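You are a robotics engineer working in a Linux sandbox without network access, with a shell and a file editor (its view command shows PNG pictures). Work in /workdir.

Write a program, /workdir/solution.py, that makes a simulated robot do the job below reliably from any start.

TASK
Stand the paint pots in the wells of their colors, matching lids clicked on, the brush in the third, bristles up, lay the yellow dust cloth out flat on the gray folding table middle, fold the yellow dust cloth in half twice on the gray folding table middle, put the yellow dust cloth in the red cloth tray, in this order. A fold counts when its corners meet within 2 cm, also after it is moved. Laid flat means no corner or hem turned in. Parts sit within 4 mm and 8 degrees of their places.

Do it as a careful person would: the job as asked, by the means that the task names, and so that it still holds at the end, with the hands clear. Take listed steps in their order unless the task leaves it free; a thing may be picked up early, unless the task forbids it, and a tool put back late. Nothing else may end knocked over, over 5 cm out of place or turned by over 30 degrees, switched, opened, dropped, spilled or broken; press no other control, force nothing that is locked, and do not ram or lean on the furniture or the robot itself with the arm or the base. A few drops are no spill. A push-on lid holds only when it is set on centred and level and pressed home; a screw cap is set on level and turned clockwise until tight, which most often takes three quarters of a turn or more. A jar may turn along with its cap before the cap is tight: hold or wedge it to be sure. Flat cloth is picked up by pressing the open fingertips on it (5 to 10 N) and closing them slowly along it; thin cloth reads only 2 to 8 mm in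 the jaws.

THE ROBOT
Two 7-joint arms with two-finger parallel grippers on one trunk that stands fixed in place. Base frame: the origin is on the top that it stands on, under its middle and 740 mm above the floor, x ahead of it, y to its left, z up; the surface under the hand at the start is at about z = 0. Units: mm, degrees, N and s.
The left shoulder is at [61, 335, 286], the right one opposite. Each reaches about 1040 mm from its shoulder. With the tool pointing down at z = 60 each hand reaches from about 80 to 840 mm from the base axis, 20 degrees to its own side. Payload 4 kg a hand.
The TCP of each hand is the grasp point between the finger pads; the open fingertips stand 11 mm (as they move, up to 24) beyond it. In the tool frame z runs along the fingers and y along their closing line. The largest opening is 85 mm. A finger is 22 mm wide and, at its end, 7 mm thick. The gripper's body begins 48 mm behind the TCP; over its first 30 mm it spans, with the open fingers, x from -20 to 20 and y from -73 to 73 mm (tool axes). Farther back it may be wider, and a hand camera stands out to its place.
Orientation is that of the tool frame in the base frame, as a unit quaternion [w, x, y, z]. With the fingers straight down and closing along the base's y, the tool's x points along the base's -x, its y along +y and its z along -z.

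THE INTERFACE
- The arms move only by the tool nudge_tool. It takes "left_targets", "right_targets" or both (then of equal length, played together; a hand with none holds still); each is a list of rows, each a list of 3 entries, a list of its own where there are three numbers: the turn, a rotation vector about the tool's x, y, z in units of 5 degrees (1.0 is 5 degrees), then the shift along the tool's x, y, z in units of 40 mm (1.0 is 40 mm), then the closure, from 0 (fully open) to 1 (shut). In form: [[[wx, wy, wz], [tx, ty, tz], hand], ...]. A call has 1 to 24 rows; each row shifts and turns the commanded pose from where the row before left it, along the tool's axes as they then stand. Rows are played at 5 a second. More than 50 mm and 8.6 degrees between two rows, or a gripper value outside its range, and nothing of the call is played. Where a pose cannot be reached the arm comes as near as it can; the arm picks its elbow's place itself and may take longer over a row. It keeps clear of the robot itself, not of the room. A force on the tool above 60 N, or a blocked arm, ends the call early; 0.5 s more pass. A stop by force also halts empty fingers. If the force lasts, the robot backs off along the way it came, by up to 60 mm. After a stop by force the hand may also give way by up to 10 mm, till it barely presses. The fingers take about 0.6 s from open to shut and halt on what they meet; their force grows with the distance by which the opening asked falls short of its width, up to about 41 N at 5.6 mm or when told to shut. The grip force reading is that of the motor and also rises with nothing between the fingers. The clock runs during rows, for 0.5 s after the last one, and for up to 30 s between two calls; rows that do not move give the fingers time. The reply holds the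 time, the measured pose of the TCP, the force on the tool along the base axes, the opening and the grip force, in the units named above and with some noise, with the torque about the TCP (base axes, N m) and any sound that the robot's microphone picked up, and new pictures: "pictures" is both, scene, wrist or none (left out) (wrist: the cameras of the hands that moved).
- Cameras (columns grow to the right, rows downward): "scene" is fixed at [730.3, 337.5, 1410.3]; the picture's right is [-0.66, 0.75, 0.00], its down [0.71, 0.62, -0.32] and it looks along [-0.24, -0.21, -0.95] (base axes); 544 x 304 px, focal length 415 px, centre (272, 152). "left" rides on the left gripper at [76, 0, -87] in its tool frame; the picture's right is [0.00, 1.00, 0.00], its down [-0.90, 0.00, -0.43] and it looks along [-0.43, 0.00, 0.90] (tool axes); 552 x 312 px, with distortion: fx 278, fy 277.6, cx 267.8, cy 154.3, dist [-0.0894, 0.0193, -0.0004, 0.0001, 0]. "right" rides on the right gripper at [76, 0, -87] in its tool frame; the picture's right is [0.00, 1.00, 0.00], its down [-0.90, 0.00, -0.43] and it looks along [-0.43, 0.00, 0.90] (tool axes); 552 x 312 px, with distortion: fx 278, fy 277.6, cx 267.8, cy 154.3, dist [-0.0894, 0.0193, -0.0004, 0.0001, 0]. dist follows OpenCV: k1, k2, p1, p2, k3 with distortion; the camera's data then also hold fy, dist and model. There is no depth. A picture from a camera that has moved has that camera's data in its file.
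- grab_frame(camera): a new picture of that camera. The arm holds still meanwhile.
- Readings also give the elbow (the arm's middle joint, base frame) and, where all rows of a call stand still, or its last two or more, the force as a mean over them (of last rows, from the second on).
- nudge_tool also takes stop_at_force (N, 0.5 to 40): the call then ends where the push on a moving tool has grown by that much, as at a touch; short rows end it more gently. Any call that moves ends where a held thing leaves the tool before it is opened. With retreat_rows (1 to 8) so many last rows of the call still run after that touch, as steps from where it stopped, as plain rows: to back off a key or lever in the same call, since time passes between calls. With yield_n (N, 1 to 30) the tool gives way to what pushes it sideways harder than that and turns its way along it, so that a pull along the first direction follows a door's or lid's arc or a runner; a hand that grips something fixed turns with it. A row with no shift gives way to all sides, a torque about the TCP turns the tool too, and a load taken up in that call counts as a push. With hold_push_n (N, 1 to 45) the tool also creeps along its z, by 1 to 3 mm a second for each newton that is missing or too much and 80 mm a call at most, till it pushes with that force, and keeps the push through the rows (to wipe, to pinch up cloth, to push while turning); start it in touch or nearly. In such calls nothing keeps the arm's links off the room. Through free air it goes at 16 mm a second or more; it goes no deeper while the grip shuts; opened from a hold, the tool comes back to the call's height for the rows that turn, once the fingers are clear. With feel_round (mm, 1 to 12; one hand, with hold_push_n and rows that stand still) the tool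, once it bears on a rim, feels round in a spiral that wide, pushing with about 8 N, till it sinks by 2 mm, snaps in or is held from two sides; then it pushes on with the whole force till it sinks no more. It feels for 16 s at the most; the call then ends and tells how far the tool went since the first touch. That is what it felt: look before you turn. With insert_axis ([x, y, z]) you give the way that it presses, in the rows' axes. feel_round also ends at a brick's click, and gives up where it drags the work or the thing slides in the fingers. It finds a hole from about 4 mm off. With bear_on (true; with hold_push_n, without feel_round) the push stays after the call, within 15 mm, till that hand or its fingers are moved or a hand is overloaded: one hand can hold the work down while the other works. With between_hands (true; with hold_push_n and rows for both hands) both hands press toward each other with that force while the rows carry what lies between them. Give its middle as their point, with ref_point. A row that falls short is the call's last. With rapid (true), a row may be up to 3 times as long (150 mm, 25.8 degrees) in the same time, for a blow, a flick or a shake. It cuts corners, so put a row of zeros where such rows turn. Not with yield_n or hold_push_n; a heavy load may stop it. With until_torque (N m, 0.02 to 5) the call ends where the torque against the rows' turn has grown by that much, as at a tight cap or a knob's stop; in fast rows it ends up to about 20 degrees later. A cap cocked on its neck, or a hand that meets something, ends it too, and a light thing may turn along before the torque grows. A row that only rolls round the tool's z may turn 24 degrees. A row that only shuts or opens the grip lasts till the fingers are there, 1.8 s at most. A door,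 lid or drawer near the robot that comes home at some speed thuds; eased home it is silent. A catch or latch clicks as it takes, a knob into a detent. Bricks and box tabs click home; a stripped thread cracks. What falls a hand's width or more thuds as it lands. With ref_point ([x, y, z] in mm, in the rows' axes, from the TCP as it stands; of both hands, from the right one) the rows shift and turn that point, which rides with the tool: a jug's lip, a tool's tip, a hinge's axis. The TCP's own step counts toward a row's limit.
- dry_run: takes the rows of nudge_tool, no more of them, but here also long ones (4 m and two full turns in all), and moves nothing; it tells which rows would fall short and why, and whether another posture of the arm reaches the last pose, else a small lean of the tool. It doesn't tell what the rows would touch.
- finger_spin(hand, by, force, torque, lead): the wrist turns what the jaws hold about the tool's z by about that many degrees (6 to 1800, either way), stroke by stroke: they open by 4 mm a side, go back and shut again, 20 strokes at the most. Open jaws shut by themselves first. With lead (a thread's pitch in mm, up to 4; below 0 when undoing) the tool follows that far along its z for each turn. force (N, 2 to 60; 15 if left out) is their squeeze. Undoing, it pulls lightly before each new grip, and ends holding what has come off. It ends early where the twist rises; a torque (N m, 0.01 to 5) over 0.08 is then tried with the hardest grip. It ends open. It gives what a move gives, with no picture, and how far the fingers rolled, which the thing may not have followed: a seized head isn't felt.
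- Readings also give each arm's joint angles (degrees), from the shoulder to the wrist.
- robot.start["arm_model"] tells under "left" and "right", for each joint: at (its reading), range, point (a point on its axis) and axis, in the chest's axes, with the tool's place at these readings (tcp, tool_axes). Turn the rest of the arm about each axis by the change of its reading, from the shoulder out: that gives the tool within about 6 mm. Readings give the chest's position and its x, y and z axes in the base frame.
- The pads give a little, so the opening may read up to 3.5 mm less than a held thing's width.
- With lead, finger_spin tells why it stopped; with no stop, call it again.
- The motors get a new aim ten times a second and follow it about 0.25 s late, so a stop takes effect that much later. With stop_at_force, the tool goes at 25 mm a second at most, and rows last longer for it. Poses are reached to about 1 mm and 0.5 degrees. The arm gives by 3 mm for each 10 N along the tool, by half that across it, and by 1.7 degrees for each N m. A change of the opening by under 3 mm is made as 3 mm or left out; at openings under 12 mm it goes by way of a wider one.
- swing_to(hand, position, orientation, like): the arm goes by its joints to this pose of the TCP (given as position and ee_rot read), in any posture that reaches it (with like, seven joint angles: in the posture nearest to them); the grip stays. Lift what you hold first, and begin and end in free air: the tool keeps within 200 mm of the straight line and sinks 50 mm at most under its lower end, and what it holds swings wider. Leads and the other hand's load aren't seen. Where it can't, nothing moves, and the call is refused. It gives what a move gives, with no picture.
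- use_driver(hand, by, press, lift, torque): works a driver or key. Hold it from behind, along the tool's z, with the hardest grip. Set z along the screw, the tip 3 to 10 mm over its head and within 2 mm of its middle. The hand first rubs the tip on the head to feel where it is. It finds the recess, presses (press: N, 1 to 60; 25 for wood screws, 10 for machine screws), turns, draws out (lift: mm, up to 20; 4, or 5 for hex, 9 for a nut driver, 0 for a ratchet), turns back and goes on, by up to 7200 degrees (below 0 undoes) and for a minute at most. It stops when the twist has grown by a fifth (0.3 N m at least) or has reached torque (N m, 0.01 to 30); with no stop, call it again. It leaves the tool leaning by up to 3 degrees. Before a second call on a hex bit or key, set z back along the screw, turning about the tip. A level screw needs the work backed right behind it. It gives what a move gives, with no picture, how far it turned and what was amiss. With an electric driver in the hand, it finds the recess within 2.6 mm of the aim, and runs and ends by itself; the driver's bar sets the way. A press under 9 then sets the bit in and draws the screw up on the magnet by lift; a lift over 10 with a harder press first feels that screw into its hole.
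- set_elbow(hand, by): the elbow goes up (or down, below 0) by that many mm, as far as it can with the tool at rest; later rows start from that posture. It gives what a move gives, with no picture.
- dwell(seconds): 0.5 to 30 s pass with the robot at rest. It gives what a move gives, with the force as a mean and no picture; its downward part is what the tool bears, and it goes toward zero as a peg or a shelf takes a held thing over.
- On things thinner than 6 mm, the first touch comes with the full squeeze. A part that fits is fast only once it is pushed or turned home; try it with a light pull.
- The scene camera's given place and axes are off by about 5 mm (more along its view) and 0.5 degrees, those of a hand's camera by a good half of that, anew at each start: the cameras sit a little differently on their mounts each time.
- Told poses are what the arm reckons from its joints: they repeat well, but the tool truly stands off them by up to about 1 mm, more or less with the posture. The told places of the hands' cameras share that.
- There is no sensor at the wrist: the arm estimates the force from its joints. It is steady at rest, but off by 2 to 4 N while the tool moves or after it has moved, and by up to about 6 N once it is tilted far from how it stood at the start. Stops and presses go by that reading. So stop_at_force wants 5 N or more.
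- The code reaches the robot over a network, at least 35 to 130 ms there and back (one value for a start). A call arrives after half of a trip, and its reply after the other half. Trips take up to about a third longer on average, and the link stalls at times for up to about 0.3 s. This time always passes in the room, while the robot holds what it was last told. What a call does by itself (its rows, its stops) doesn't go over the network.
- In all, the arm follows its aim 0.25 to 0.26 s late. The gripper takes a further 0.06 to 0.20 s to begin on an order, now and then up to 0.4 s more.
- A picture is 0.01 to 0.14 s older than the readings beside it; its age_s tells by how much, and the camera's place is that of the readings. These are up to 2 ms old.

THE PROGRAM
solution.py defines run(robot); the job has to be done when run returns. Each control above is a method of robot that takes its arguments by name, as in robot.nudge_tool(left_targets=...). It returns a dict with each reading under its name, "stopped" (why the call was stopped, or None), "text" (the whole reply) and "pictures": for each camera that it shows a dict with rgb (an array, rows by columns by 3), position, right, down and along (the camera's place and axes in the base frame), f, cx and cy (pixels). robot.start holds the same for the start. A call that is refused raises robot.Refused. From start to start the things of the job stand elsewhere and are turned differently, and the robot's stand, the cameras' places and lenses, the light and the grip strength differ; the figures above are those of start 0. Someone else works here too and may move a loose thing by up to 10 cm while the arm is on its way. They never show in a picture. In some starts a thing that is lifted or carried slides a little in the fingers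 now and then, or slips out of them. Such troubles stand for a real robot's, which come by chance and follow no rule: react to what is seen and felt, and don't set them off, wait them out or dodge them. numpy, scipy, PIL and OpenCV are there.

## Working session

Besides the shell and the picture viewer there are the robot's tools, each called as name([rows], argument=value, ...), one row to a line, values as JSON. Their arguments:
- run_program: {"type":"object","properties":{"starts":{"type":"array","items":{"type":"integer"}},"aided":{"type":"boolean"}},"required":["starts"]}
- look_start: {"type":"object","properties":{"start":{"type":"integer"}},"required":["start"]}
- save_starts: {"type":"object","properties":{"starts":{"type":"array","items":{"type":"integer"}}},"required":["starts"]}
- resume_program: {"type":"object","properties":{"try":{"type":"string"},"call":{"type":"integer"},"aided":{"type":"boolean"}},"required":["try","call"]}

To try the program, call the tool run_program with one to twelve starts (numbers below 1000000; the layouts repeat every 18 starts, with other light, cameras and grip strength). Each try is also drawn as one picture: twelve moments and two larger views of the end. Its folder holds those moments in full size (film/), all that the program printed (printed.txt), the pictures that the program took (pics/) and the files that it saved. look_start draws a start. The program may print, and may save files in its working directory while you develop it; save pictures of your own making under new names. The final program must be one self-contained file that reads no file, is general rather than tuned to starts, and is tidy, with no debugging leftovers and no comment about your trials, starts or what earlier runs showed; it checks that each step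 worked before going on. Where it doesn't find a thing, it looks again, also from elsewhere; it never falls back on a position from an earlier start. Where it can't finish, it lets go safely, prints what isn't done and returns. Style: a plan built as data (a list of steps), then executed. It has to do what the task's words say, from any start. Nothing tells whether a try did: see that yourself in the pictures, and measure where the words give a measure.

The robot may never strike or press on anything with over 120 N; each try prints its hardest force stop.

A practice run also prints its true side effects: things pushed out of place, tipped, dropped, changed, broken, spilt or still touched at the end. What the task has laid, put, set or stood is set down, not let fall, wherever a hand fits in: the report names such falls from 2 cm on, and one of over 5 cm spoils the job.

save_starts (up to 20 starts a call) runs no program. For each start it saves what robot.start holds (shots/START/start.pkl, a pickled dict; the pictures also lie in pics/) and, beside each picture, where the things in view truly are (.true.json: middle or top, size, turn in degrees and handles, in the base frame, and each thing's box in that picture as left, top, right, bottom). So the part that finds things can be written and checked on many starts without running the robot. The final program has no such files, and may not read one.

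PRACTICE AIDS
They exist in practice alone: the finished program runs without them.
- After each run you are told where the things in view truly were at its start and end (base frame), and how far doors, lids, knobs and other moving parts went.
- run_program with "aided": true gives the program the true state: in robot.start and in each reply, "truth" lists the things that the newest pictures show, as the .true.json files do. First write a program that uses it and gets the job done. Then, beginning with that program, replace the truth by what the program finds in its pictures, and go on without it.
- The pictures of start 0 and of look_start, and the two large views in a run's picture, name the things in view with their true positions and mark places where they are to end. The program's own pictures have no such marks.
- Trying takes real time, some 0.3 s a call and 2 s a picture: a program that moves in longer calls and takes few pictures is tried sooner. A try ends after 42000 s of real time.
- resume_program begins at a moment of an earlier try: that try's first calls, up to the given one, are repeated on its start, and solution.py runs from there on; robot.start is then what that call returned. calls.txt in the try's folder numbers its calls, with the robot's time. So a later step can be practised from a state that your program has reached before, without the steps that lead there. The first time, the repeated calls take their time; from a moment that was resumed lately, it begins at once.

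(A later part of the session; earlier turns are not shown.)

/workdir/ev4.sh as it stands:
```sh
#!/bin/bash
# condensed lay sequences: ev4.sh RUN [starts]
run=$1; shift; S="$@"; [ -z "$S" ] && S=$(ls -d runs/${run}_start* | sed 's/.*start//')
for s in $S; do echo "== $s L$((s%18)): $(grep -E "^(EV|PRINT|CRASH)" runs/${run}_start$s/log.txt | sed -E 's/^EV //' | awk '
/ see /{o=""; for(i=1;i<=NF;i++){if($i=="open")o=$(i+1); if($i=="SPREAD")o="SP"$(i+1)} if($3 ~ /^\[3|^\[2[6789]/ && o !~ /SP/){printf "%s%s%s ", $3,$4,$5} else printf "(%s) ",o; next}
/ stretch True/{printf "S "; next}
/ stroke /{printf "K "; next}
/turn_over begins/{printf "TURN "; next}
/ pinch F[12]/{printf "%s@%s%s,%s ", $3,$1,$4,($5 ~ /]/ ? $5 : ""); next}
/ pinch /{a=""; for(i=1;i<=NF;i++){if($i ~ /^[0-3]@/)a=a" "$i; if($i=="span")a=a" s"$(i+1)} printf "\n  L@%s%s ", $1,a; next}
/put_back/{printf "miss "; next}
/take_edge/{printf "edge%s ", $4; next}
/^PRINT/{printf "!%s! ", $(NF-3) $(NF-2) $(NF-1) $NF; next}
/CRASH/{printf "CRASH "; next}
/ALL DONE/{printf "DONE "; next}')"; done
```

```bash
cd /workdir && ./ev4.sh 033 | cut -c1-330
```

```text
== 180 L0: (0.33) 
  L@182 2@24 3@34 s243 [298,149,361,134]w14.2c21.6 
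  L@270 2@35 3@34 s191 (0.41) 
  L@349 1@35 2@56 s304 [296,187,324,123]w12.3c8.0 
  L@442 0@33 1@77 s243 [326,231,291,217]w25.1c14.7 S S [325,231,301,217]w16.0c10.9 S [316,230,306,212]w15.1c13.4 
  L@580 2@47 3@35 s243 [321,218,326,240]w16.6c6.9 S S [321,213,328,250]w17.3c8.0 
  L@710 2@45 3@33 s243 [324,216,332,241]w18.0c10.1 S [325,219,331,246]w13.5c8.2 S [324,219,329,248]w11.8c10.5 
  L@815 2@40 3@34 s243 [326,149,272,102]w26.6c25.4 
  L@915 1@12 2@17 s240 [276,227,283,223]w24.5c22.0 S (0.72) 
  L@996 1@27 2@17 s304 [330,209,333,214]w7.6c8.9 
  L@1059 2@39 3@36 s243 
== 182 L2: [299,155,250,216]w84.1c126.2 
  L@184 2@33 3@27 s243 [336,277,293,270]w5.4c9.1 S [328,270,335,271]w2.0c5.1 F1@274[2.8,2.8] [273,171,274,167]w1.3c4.5 [273,167,275,166]w1.1c3.8 F2@364[4.,3.2] (SP53) !foldisnottrue! (SP53) 
  L@411 3@80 s0 [299,172,322,145]w34.9c52.3 
  L@458 1@35 2@37 s225 [327,267,284,263]w10.4c27.2 S [338,268,282,271]w7.5c37.0 S [342,271,281,270]w12.4c35.7 
  L@567 0@32 1@37 s243 [336,277,327,266]w2.7c20.4 K [336,272,324,269]w3.2c15.9 TURN F1@691[2.8,2.4] [275,251,268,247]w2.4c12.1 K [277,247,267,248]w3.2c5.1 
  L@760 3@29 2@37 s239 [283,249,278,261]w41.7c31.1 
  L@822 1@36 0@32 s243 [327,268,331,272]w7.6c11.9 K K [268,241,311,284]w19.1c21.8 S [270,227,332,281]w8.8c11.8 
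  L@937 1@34 0@35 s243 [317,271,336,269]w3.8c6.7 K [317,271,336,270]w2.7c4.1 F1@1041[2.4,2.8] miss !couldnotbetaken! [311,272,324,274]w2.6c4.5 S 
== 183 L3: !notwhereitwas! (0.32) 
  L@213 0@55 1@36 s191 [270,193,142,238]w24.2c31.2 
  L@288 1@15 2@34 s243 [279,262,234,259]w10.3c18.8 
  L@347 1@4 2@33 s243 (0.43) 
  L@411 1@86 2@32 s191 (0.53) 
  L@490 0@35 1@32 s243 miss (0.56) 
  L@524 0@34 1@38 s173 [279,261,212,211]w15.2c15.0 
  L@581 3@32 0@34 s243 [317,237,283,239]w13.6c16.0 S [337,235,329,257]w4.4c8.6 
  L@662 1@17 2@37 s286 [330,211,316,211]w19.7c19.8 
  L@719 0@33 1@31 s196 [335,247,328,250]w6.5c12.4 S S [331,255,326,256]w14.7c16.8 
  L@829 2@33 3@29 s243 [335,276,322,260]w4.4c8.4 S [332,277,316,260]w7.4c15.1 TURN F1@933[2.9,2.5] [275,250,273,247]w0.9c2.7 
  L@975 3@41 2@37 s239 [335,277,333,274]w2.0c2.5 F1@1044[2.9,2.9] [278,168,278,170]w1.2c3.1 
== 184 L4: (0.31) 
  L@191 2@34 3@63 s191 [302,252,289,272]w9.6c10.1 S S [329,230,327,274]w3.5c4.7 S [333,267,314,267]w1.7c2.8 
  L@321 2@35 3@34 s243 [331,274,327,270]w3.1c4.7 F1@388[2.9,2.3] [273,169,277,165]w1.1c3.2 [274,166,277,166]w1.2c3.3 F2@509[4.,3.6] (SP30) !foldisnottrue! (SP30) 
  L@563 0@88 s0 [324,116,247,142]w23.9c32.4 
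  L@622 0@26 1@68 s191 [310,282,240,252]w43.2c35.6 
  L@698 3@34 0@82 s304 [335,275,205,285]w4.6c24.7 
  L@752 2@34 3@34 s243 [331,274,330,266]w2.9c3.1 F1@824[2.9,2.3] [274,169,276,168]w1.5c3.0 [274,166,275,165]w1.5c2.9 F2@921[4.,3.6] (SP23) (SP22) (SP23) edge70.4 (SP23) edge3.6 (SP16) DONE !PRINT all donePRINTalldone! 
== 185 L5: (0.26) 
  L@198 2@34 3@35 s186 [317,248,315,277]w12.5c43.0 S S [329,268,335,271]w3.0c36.4 
  L@309 2@36 3@34 s243 [332,277,327,272]w1.4c11.4 K [330,276,327,273]w1.8c9.6 TURN F1@398[2.9,2.9] [275,249,274,248]w2.3c6.3 K [276,249,269,250]w2.9c5.0 
  L@464 1@33 0@42 s239 [325,274,334,275]w2.0c3.2 S [333,275,332,274]w1.9c2.6 F1@557[2.9,2.9] [279,171,277,170]w1.1c2.5 [279,168,277,166]w1.0c2.0 F2@647[4.4,3.5] (SP84) !foldisnottrue! (SP84) 
  L@703 3@42 s0 [331,130,351,141]w17.0c24.5 
  L@764 2@35 1@73 s191 miss [330,132,342,140]w16.4c33.9 
  L@813 2@35 1@61 s243 (0.5) 
  L@875 0@34 3@26 s304 miss [282,333,326,205]w122.9c217.3 
  L@911 0@34 3@32 s286 [332,269,334,266]w5.7c15.1 K K [334,270,331,268]w2.0c8.3 
  L@1019 3@33 2@33 s243 [319,274,329,271]w3.6c9.5 K [329,274,334,271]w2.2c9.1 TURN F1@1097[2.9,2.4] 
== 187 L7: (0.29) 
  L@206 2@33 3@34 s173 [320,113,298,271]w30.9c26.6 
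  L@273 3@32 0@32 s304 [334,273,332,275]w2.5c6.5 K [334,273,332,274]w2.8c4.2 F1@368[2.7,2.7] [275,167,276,167]w1.9c3.0 [275,167,276,167]w2.0c2.8 F2@454[3.9,3.6] (SP21) (SP21) (SP21) (SP21) edge3.6 (SP18) DONE (SP18) 
  L@587 1@84 s0 [273,204,319,146]w19.6c42.3 
  L@642 2@69 3@34 s243 [326,184,337,227]w7.4c11.8 
  L@706 2@55 3@35 s243 [326,181,330,224]w4.3c7.4 
  L@784 1@26 2@48 s304 [327,241,345,127]w11.7c12.4 
  L@852 0@33 1@14 s243 [325,250,318,214]w4.6c6.3 S S [329,248,328,223]w4.1c7.9 S [329,251,321,219]w2.6c4.0 
  L@960 2@20 3@33 s243 [349,155,232,134]w11.9c21.0 
  L@1028 2@74 3@33 s191 (0.51) 
  L@1086 2@71 3@36 s191 
== 188 L8: (0.28) 
  L@186 2@35 3@34 s243 [332,248,325,219]w8.6c13.1 S S [329,270,329,272]w2.4c5.1 F1@291[2.9,2.4] [274,169,273,166]w1.4c4.2 [274,166,274,165]w1.8c3.9 F2@380[4.,7.7] (SP30) !foldisnottrue! (SP30) 
  L@439 0@83 s0 miss (SP31) 
  L@467 0@92 s0 [290,196,288,238]w56.6c86.6 
  L@529 0@60 1@43 s243 [323,269,201,245]w9.2c24.8 
  L@590 2@36 3@35 s243 [332,279,332,266]w2.5c20.1 K [335,274,330,271]w2.5c17.5 TURN F1@680[2.9,2.4] [277,252,270,244]w1.7c17.4 K [279,249,269,246]w1.7c3.4 
  L@749 1@33 0@40 s239 [335,275,333,275]w1.5c2.6 F1@809[2.9,2.9] [279,170,275,171]w2.0c3.6 [278,168,276,167]w1.6c2.9 F2@896[3.5,5.6] (SP14) !foldisnottrue! (SP14) 
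  L@947 3@82 s0 [289,103,295,128]w16.8c27.6 
  L@995 0@17 2@64 s304 [334,210,321,157]w6.4c19.3 
  L@1094 3@33 0@35 s286 
== 189 L9: (0.32) 
  L@195 3@35 1@24 s304 [302,235,141,247]w27.6c36.1 
  L@270 2@14 3@16 s227 [27,270,325,383]w36.3c23.2 
  L@334 0@34 3@73 s191 (0.54) 
  L@384 1@32 0@32 s243 [335,266,326,271]w8.5c32.8 S [329,275,332,264]w4.7c24.7 K [331,272,330,270]w5.5c22.6 TURN F1@478[2.3,2.3] [277,246,268,248]w3.3c24.7 K [277,246,272,247]w3.6c3.0 
  L@538 2@39 3@28 s239 [334,276,334,276]w2.1c4.5 F1@601[2.3,2.3] [277,170,278,170]w1.5c2.3 [277,167,276,166]w1.8c2.5 F2@688[3.9,3.2] (SP33) !foldisnottrue! (SP33) 
  L@736 0@81 s0 [271,147,325,157]w25.5c37.2 
  L@786 2@45 3@29 s243 [310,223,325,218]w7.7c11.2 S S [316,225,323,213]w9.2c15.9 
  L@892 3@36 0@37 s304 [327,273,333,271]w3.0c10.8 TURN F1@964[2.8,2.3] [276,246,267,253]w4.5c20.2 K [277,245,270,251]w2.0c21.4 
  L@1025 1@19 0@37 s239 [302,276,336,275]w4.1c3.9 S 
== 191 L11: (0.33) 
  L@186 2@36 3@32 s243 miss [286,175,213,251]w90.0c144.3 
  L@226 2@34 3@32 s225 [331,239,327,277]w8.5c8.2 S [331,271,326,272]w3.2c4.9 F1@313[2.9,2.3] [285,168,276,163]w1.2c7.0 [285,167,276,164]w1.5c6.9 F2@420[3.5,3.5] (SP27) !foldisnottrue! (SP27) 
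  L@470 0@89 s0 [307,171,260,142]w21.8c47.0 
  L@530 3@30 0@69 s191 [317,225,197,239]w69.2c48.9 
  L@617 0@64 1@82 s191 [324,239,295,286]w15.3c21.1 S S [330,268,322,267]w2.6c10.5 TURN F1@722[2.9,2.9] [269,246,273,246]w2.3c5.0 
  L@774 1@32 0@39 s239 (0.51) 
  L@828 1@27 2@34 s243 [325,277,331,269]w1.9c2.2 
  L@898 3@36 2@34 s243 [330,277,330,271]w1.4c3.1 F1@966[2.9,2.9] [278,165,275,168]w1.7c2.9 [278,166,275,167]w1.1c2.8 F2@1069[4.1,4.1] (SP20) 
== 193 L13: (0.35) 
  L@189 3@33 0@45 s243 (0.55) 
  L@248 2@34 3@25 s243 [333,275,320,269]w7.6c10.5 S [326,270,333,272]w11.2c14.5 TURN F1@335[2.5,2.5] [273,247,277,250]w7.6c12.0 K (0.33) 
  L@399 3@39 1@52 s239 (0.57) 
  L@463 1@33 0@20 s240 miss (0.55) 
  L@508 2@64 1@35 s191 (0.5) 
  L@571 1@34 0@33 s243 [333,271,332,276]w3.0c6.7 K [328,273,330,275]w2.8c3.2 F1@651[2.5,2.5] [280,165,276,170]w2.1c3.7 [280,166,276,169]w1.7c3.0 F2@742[3.6,3.6] (SP38) !foldisnottrue! (SP38) 
  L@791 0@80 s0 miss (SP34) 
  L@820 0@88 s0 [315,184,289,128]w12.2c27.4 
  L@882 1@43 0@17 s191 [285,206,255,180]w12.2c41.7 
  L@945 0@35 3@36 s243 [327,273,320,225]w17.1c15.3 S S [322,261,323,258]w4.9c32.0 S S [331,265,318,266]w6.0c30.2 TURN F1@1090[2.5,2.5] 
== 196 L16: (0.3) 
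  L@184 2@33 3@22 s243 [328,268,272,273]w10.7c11.9 S S [342,278,285,271]w13.8c12.5 S [341,269,290,273]w9.8c9.1 
  L@340 2@35 3@4 s243 [330,278,323,270]w3.1c6.8 S [325,273,333,273]w2.8c4.8 S [330,273,328,270]w3.3c4.8 F1@459[2.7,2.7] [274,169,278,169]w1.3c2.4 [275,167,277,165]w1.5c2.8 F2@550[3.6,3.6] (SP37) !foldisnottrue! (SP37) 
  L@600 0@88 s0 [304,195,336,152]w24.0c35.1 
  L@664 2@33 3@36 s243 [352,147,264,190]w14.0c21.8 
  L@743 1@35 2@31 s304 [335,270,330,272]w3.6c7.7 K [334,275,332,269]w3.0c4.6 F1@848[2.4,2.7] [278,170,276,171]w1.9c9.0 [278,166,276,167]w1.5c9.1 F2@942[3.9,3.6] (SP10) (SP11) (SP14) edge3.9 (SP12) DONE !PRINT all donePRINTalldone! 
== 204 L6: (0.28) 
  L@176 2@33 3@32 s243 [306,268,335,273]w8.9c12.4 S [336,274,327,269]w2.8c4.6 F1@288[2.6,2.6] [279,169,274,167]w2.0c5.0 [279,167,274,167]w1.9c4.6 F2@413[3.6,3.6] (SP28) !foldisnottrue! (SP28) 
  L@470 0@87 s0 (0.27) 
  L@524 0@100 1@59 s242 [305,254,263,16]w15.3c17.3 
  L@630 1@34 2@27 s228 [290,270,246,230]w16.1c39.4 
  L@700 1@32 2@81 s191 [334,263,301,262]w17.1c46.3 
  L@767 0@34 1@34 s243 [325,268,328,270]w3.4c3.7 F1@841[2.6,2.6] [274,164,274,169]w2.3c3.6 [274,165,274,166]w1.6c3.3 F2@960[3.6,4.3] (SP21) (SP19) (SP21) edge4.0 (SP24) !foldedinthetray! (SP24) 
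  L@1096 3@73 s0 
```

```bash
cd /workdir; ls runs | tail -30; ./ev4.sh 033 | head -200
```

```text
031_start146
031_start147
031_start148
031_start149
031_start150
031_start151
032_start162
032_start163
032_start164
032_start165
032_start168
032_start169
032_start172
032_start177
032_start181
032_start182
032_start186
032_start228
033_start180
033_start182
033_start183
033_start184
033_start185
033_start187
033_start188
033_start189
033_start191
033_start193
033_start196
033_start204
== 180 L0: (0.33) 
  L@182 2@24 3@34 s243 [298,149,361,134]w14.2c21.6 
  L@270 2@35 3@34 s191 (0.41) 
  L@349 1@35 2@56 s304 [296,187,324,123]w12.3c8.0 
  L@442 0@33 1@77 s243 [326,231,291,217]w25.1c14.7 S S [325,231,301,217]w16.0c10.9 S [316,230,306,212]w15.1c13.4 
  L@580 2@47 3@35 s243 [321,218,326,240]w16.6c6.9 S S [321,213,328,250]w17.3c8.0 
  L@710 2@45 3@33 s243 [324,216,332,241]w18.0c10.1 S [325,219,331,246]w13.5c8.2 S [324,219,329,248]w11.8c10.5 
  L@815 2@40 3@34 s243 [326,149,272,102]w26.6c25.4 
  L@915 1@12 2@17 s240 [276,227,283,223]w24.5c22.0 S (0.72) 
  L@996 1@27 2@17 s304 [330,209,333,214]w7.6c8.9 
  L@1059 2@39 3@36 s243 
== 182 L2: [299,155,250,216]w84.1c126.2 
  L@184 2@33 3@27 s243 [336,277,293,270]w5.4c9.1 S [328,270,335,271]w2.0c5.1 F1@274[2.8,2.8] [273,171,274,167]w1.3c4.5 [273,167,275,166]w1.1c3.8 F2@364[4.,3.2] (SP53) !foldisnottrue! (SP53) 
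  L@411 3@80 s0 [299,172,322,145]w34.9c52.3 
  L@458 1@35 2@37 s225 [327,267,284,263]w10.4c27.2 S [338,268,282,271]w7.5c37.0 S [342,271,281,270]w12.4c35.7 
  L@567 0@32 1@37 s243 [336,277,327,266]w2.7c20.4 K [336,272,324,269]w3.2c15.9 TURN F1@691[2.8,2.4] [275,251,268,247]w2.4c12.1 K [277,247,267,248]w3.2c5.1 
  L@760 3@29 2@37 s239 [283,249,278,261]w41.7c31.1 
  L@822 1@36 0@32 s243 [327,268,331,272]w7.6c11.9 K K [268,241,311,284]w19.1c21.8 S [270,227,332,281]w8.8c11.8 
  L@937 1@34 0@35 s243 [317,271,336,269]w3.8c6.7 K [317,271,336,270]w2.7c4.1 F1@1041[2.4,2.8] miss !couldnotbetaken! [311,272,324,274]w2.6c4.5 S 
== 183 L3: !notwhereitwas! (0.32) 
  L@213 0@55 1@36 s191 [270,193,142,238]w24.2c31.2 
  L@288 1@15 2@34 s243 [279,262,234,259]w10.3c18.8 
  L@347 1@4 2@33 s243 (0.43) 
  L@411 1@86 2@32 s191 (0.53) 
  L@490 0@35 1@32 s243 miss (0.56) 
  L@524 0@34 1@38 s173 [279,261,212,211]w15.2c15.0 
  L@581 3@32 0@34 s243 [317,237,283,239]w13.6c16.0 S [337,235,329,257]w4.4c8.6 
  L@662 1@17 2@37 s286 [330,211,316,211]w19.7c19.8 
  L@719 0@33 1@31 s196 [335,247,328,250]w6.5c12.4 S S [331,255,326,256]w14.7c16.8 
  L@829 2@33 3@29 s243 [335,276,322,260]w4.4c8.4 S [332,277,316,260]w7.4c15.1 TURN F1@933[2.9,2.5] [275,250,273,247]w0.9c2.7 
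  L@975 3@41 2@37 s239 [335,277,333,274]w2.0c2.5 F1@1044[2.9,2.9] [278,168,278,170]w1.2c3.1 
== 184 L4: (0.31) 
  L@191 2@34 3@63 s191 [302,252,289,272]w9.6c10.1 S S [329,230,327,274]w3.5c4.7 S [333,267,314,267]w1.7c2.8 
  L@321 2@35 3@34 s243 [331,274,327,270]w3.1c4.7 F1@388[2.9,2.3] [273,169,277,165]w1.1c3.2 [274,166,277,166]w1.2c3.3 F2@509[4.,3.6] (SP30) !foldisnottrue! (SP30) 
  L@563 0@88 s0 [324,116,247,142]w23.9c32.4 
  L@622 0@26 1@68 s191 [310,282,240,252]w43.2c35.6 
  L@698 3@34 0@82 s304 [335,275,205,285]w4.6c24.7 
  L@752 2@34 3@34 s243 [331,274,330,266]w2.9c3.1 F1@824[2.9,2.3] [274,169,276,168]w1.5c3.0 [274,166,275,165]w1.5c2.9 F2@921[4.,3.6] (SP23) (SP22) (SP23) edge70.4 (SP23) edge3.6 (SP16) DONE !PRINT all donePRINTalldone! 
== 185 L5: (0.26) 
  L@198 2@34 3@35 s186 [317,248,315,277]w12.5c43.0 S S [329,268,335,271]w3.0c36.4 
  L@309 2@36 3@34 s243 [332,277,327,272]w1.4c11.4 K [330,276,327,273]w1.8c9.6 TURN F1@398[2.9,2.9] [275,249,274,248]w2.3c6.3 K [276,249,269,250]w2.9c5.0 
  L@464 1@33 0@42 s239 [325,274,334,275]w2.0c3.2 S [333,275,332,274]w1.9c2.6 F1@557[2.9,2.9] [279,171,277,170]w1.1c2.5 [279,168,277,166]w1.0c2.0 F2@647[4.4,3.5] (SP84) !foldisnottrue! (SP84) 
  L@703 3@42 s0 [331,130,351,141]w17.0c24.5 
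  L@764 2@35 1@73 s191 miss [330,132,342,140]w16.4c33.9 
  L@813 2@35 1@61 s243 (0.5) 
  L@875 0@34 3@26 s304 miss [282,333,326,205]w122.9c217.3 
  L@911 0@34 3@32 s286 [332,269,334,266]w5.7c15.1 K K [334,270,331,268]w2.0c8.3 
  L@1019 3@33 2@33 s243 [319,274,329,271]w3.6c9.5 K [329,274,334,271]w2.2c9.1 TURN F1@1097[2.9,2.4] 
== 187 L7: (0.29) 
  L@206 2@33 3@34 s173 [320,113,298,271]w30.9c26.6 
  L@273 3@32 0@32 s304 [334,273,332,275]w2.5c6.5 K [334,273,332,274]w2.8c4.2 F1@368[2.7,2.7] [275,167,276,167]w1.9c3.0 [275,167,276,167]w2.0c2.8 F2@454[3.9,3.6] (SP21) (SP21) (SP21) (SP21) edge3.6 (SP18) DONE (SP18) 
  L@587 1@84 s0 [273,204,319,146]w19.6c42.3 
  L@642 2@69 3@34 s243 [326,184,337,227]w7.4c11.8 
  L@706 2@55 3@35 s243 [326,181,330,224]w4.3c7.4 
  L@784 1@26 2@48 s304 [327,241,345,127]w11.7c12.4 
  L@852 0@33 1@14 s243 [325,250,318,214]w4.6c6.3 S S [329,248,328,223]w4.1c7.9 S [329,251,321,219]w2.6c4.0 
  L@960 2@20 3@33 s243 [349,155,232,134]w11.9c21.0 
  L@1028 2@74 3@33 s191 (0.51) 
  L@1086 2@71 3@36 s191 
== 188 L8: (0.28) 
  L@186 2@35 3@34 s243 [332,248,325,219]w8.6c13.1 S S [329,270,329,272]w2.4c5.1 F1@291[2.9,2.4] [274,169,273,166]w1.4c4.2 [274,166,274,165]w1.8c3.9 F2@380[4.,7.7] (SP30) !foldisnottrue! (SP30) 
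  L@439 0@83 s0 miss (SP31) 
  L@467 0@92 s0 [290,196,288,238]w56.6c86.6 
  L@529 0@60 1@43 s243 [323,269,201,245]w9.2c24.8 
  L@590 2@36 3@35 s243 [332,279,332,266]w2.5c20.1 K [335,274,330,271]w2.5c17.5 TURN F1@680[2.9,2.4] [277,252,270,244]w1.7c17.4 K [279,249,269,246]w1.7c3.4 
  L@749 1@33 0@40 s239 [335,275,333,275]w1.5c2.6 F1@809[2.9,2.9] [279,170,275,171]w2.0c3.6 [278,168,276,167]w1.6c2.9 F2@896[3.5,5.6] (SP14) !foldisnottrue! (SP14) 
  L@947 3@82 s0 [289,103,295,128]w16.8c27.6 
  L@995 0@17 2@64 s304 [334,210,321,157]w6.4c19.3 
  L@1094 3@33 0@35 s286 
== 189 L9: (0.32) 
  L@195 3@35 1@24 s304 [302,235,141,247]w27.6c36.1 
  L@270 2@14 3@16 s227 [27,270,325,383]w36.3c23.2 
  L@334 0@34 3@73 s191 (0.54) 
  L@384 1@32 0@32 s243 [335,266,326,271]w8.5c32.8 S [329,275,332,264]w4.7c24.7 K [331,272,330,270]w5.5c22.6 TURN F1@478[2.3,2.3] [277,246,268,248]w3.3c24.7 K [277,246,272,247]w3.6c3.0 
  L@538 2@39 3@28 s239 [334,276,334,276]w2.1c4.5 F1@601[2.3,2.3] [277,170,278,170]w1.5c2.3 [277,167,276,166]w1.8c2.5 F2@688[3.9,3.2] (SP33) !foldisnottrue! (SP33) 
  L@736 0@81 s0 [271,147,325,157]w25.5c37.2 
  L@786 2@45 3@29 s243 [310,223,325,218]w7.7c11.2 S S [316,225,323,213]w9.2c15.9 
  L@892 3@36 0@37 s304 [327,273,333,271]w3.0c10.8 TURN F1@964[2.8,2.3] [276,246,267,253]w4.5c20.2 K [277,245,270,251]w2.0c21.4 
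  L@1025 1@19 0@37 s239 [302,276,336,275]w4.1c3.9 S 
== 191 L11: (0.33) 
  L@186 2@36 3@32 s243 miss [286,175,213,251]w90.0c144.3 
  L@226 2@34 3@32 s225 [331,239,327,277]w8.5c8.2 S [331,271,326,272]w3.2c4.9 F1@313[2.9,2.3] [285,168,276,163]w1.2c7.0 [285,167,276,164]w1.5c6.9 F2@420[3.5,3.5] (SP27) !foldisnottrue! (SP27) 
  L@470 0@89 s0 [307,171,260,142]w21.8c47.0 
  L@530 3@30 0@69 s191 [317,225,197,239]w69.2c48.9 
  L@617 0@64 1@82 s191 [324,239,295,286]w15.3c21.1 S S [330,268,322,267]w2.6c10.5 TURN F1@722[2.9,2.9] [269,246,273,246]w2.3c5.0 
  L@774 1@32 0@39 s239 (0.51) 
  L@828 1@27 2@34 s243 [325,277,331,269]w1.9c2.2 
  L@898 3@36 2@34 s243 [330,277,330,271]w1.4c3.1 F1@966[2.9,2.9] [278,165,275,168]w1.7c2.9 [278,166,275,167]w1.1c2.8 F2@1069[4.1,4.1] (SP20) 
== 193 L13: (0.35) 
  L@189 3@33 0@45 s243 (0.55) 
  L@248 2@34 3@25 s243 [333,275,320,269]w7.6c10.5 S [326,270,333,272]w11.2c14.5 TURN F1@335[2.5,2.5] [273,247,277,250]w7.6c12.0 K (0.33) 
  L@399 3@39 1@52 s239 (0.57) 
  L@463 1@33 0@20 s240 miss (0.55) 
  L@508 2@64 1@35 s191 (0.5) 
  L@571 1@34 0@33 s243 [333,271,332,276]w3.0c6.7 K [328,273,330,275]w2.8c3.2 F1@651[2.5,2.5] [280,165,276,170]w2.1c3.7 [280,166,276,169]w1.7c3.0 F2@742[3.6,3.6] (SP38) !foldisnottrue! (SP38) 
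  L@791 0@80 s0 miss (SP34) 
  L@820 0@88 s0 [315,184,289,128]w12.2c27.4 
  L@882 1@43 0@17 s191 [285,206,255,180]w12.2c41.7 
  L@945 0@35 3@36 s243 [327,273,320,225]w17.1c15.3 S S [322,261,323,258]w4.9c32.0 S S [331,265,318,266]w6.0c30.2 TURN F1@1090[2.5,2.5] 
== 196 L16: (0.3) 
  L@184 2@33 3@22 s243 [328,268,272,273]w10.7c11.9 S S [342,278,285,271]w13.8c12.5 S [341,269,290,273]w9.8c9.1 
  L@340 2@35 3@4 s243 [330,278,323,270]w3.1c6.8 S [325,273,333,273]w2.8c4.8 S [330,273,328,270]w3.3c4.8 F1@459[2.7,2.7] [274,169,278,169]w1.3c2.4 [275,167,277,165]w1.5c2.8 F2@550[3.6,3.6] (SP37) !foldisnottrue! (SP37) 
  L@600 0@88 s0 [304,195,336,152]w24.0c35.1 
  L@664 2@33 3@36 s243 [352,147,264,190]w14.0c21.8 
  L@743 1@35 2@31 s304 [335,270,330,272]w3.6c7.7 K [334,275,332,269]w3.0c4.6 F1@848[2.4,2.7] [278,170,276,171]w1.9c9.0 [278,166,276,167]w1.5c9.1 F2@942[3.9,3.6] (SP10) (SP11) (SP14) edge3.9 (SP12) DONE !PRINT all donePRINTalldone! 
== 204 L6: (0.28) 
  L@176 2@33 3@32 s243 [306,268,335,273]w8.9c12.4 S [336,274,327,269]w2.8c4.6 F1@288[2.6,2.6] [279,169,274,167]w2.0c5.0 [279,167,274,167]w1.9c4.6 F2@413[3.6,3.6] (SP28) !foldisnottrue! (SP28) 
  L@470 0@87 s0 (0.27) 
  L@524 0@100 1@59 s242 [305,254,263,16]w15.3c17.3 
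  L@630 1@34 2@27 s228 [290,270,246,230]w16.1c39.4 
  L@700 1@32 2@81 s191 [334,263,301,262]w17.1c46.3 
  L@767 0@34 1@34 s243 [325,268,328,270]w3.4c3.7 F1@841[2.6,2.6] [274,164,274,169]w2.3c3.6 [274,165,274,166]w1.6c3.3 F2@960[3.6,4.3] (SP21) (SP19) (SP21) edge4.0 (SP24) !foldedinthetray! (SP24) 
  L@1096 3@73 s0 
```

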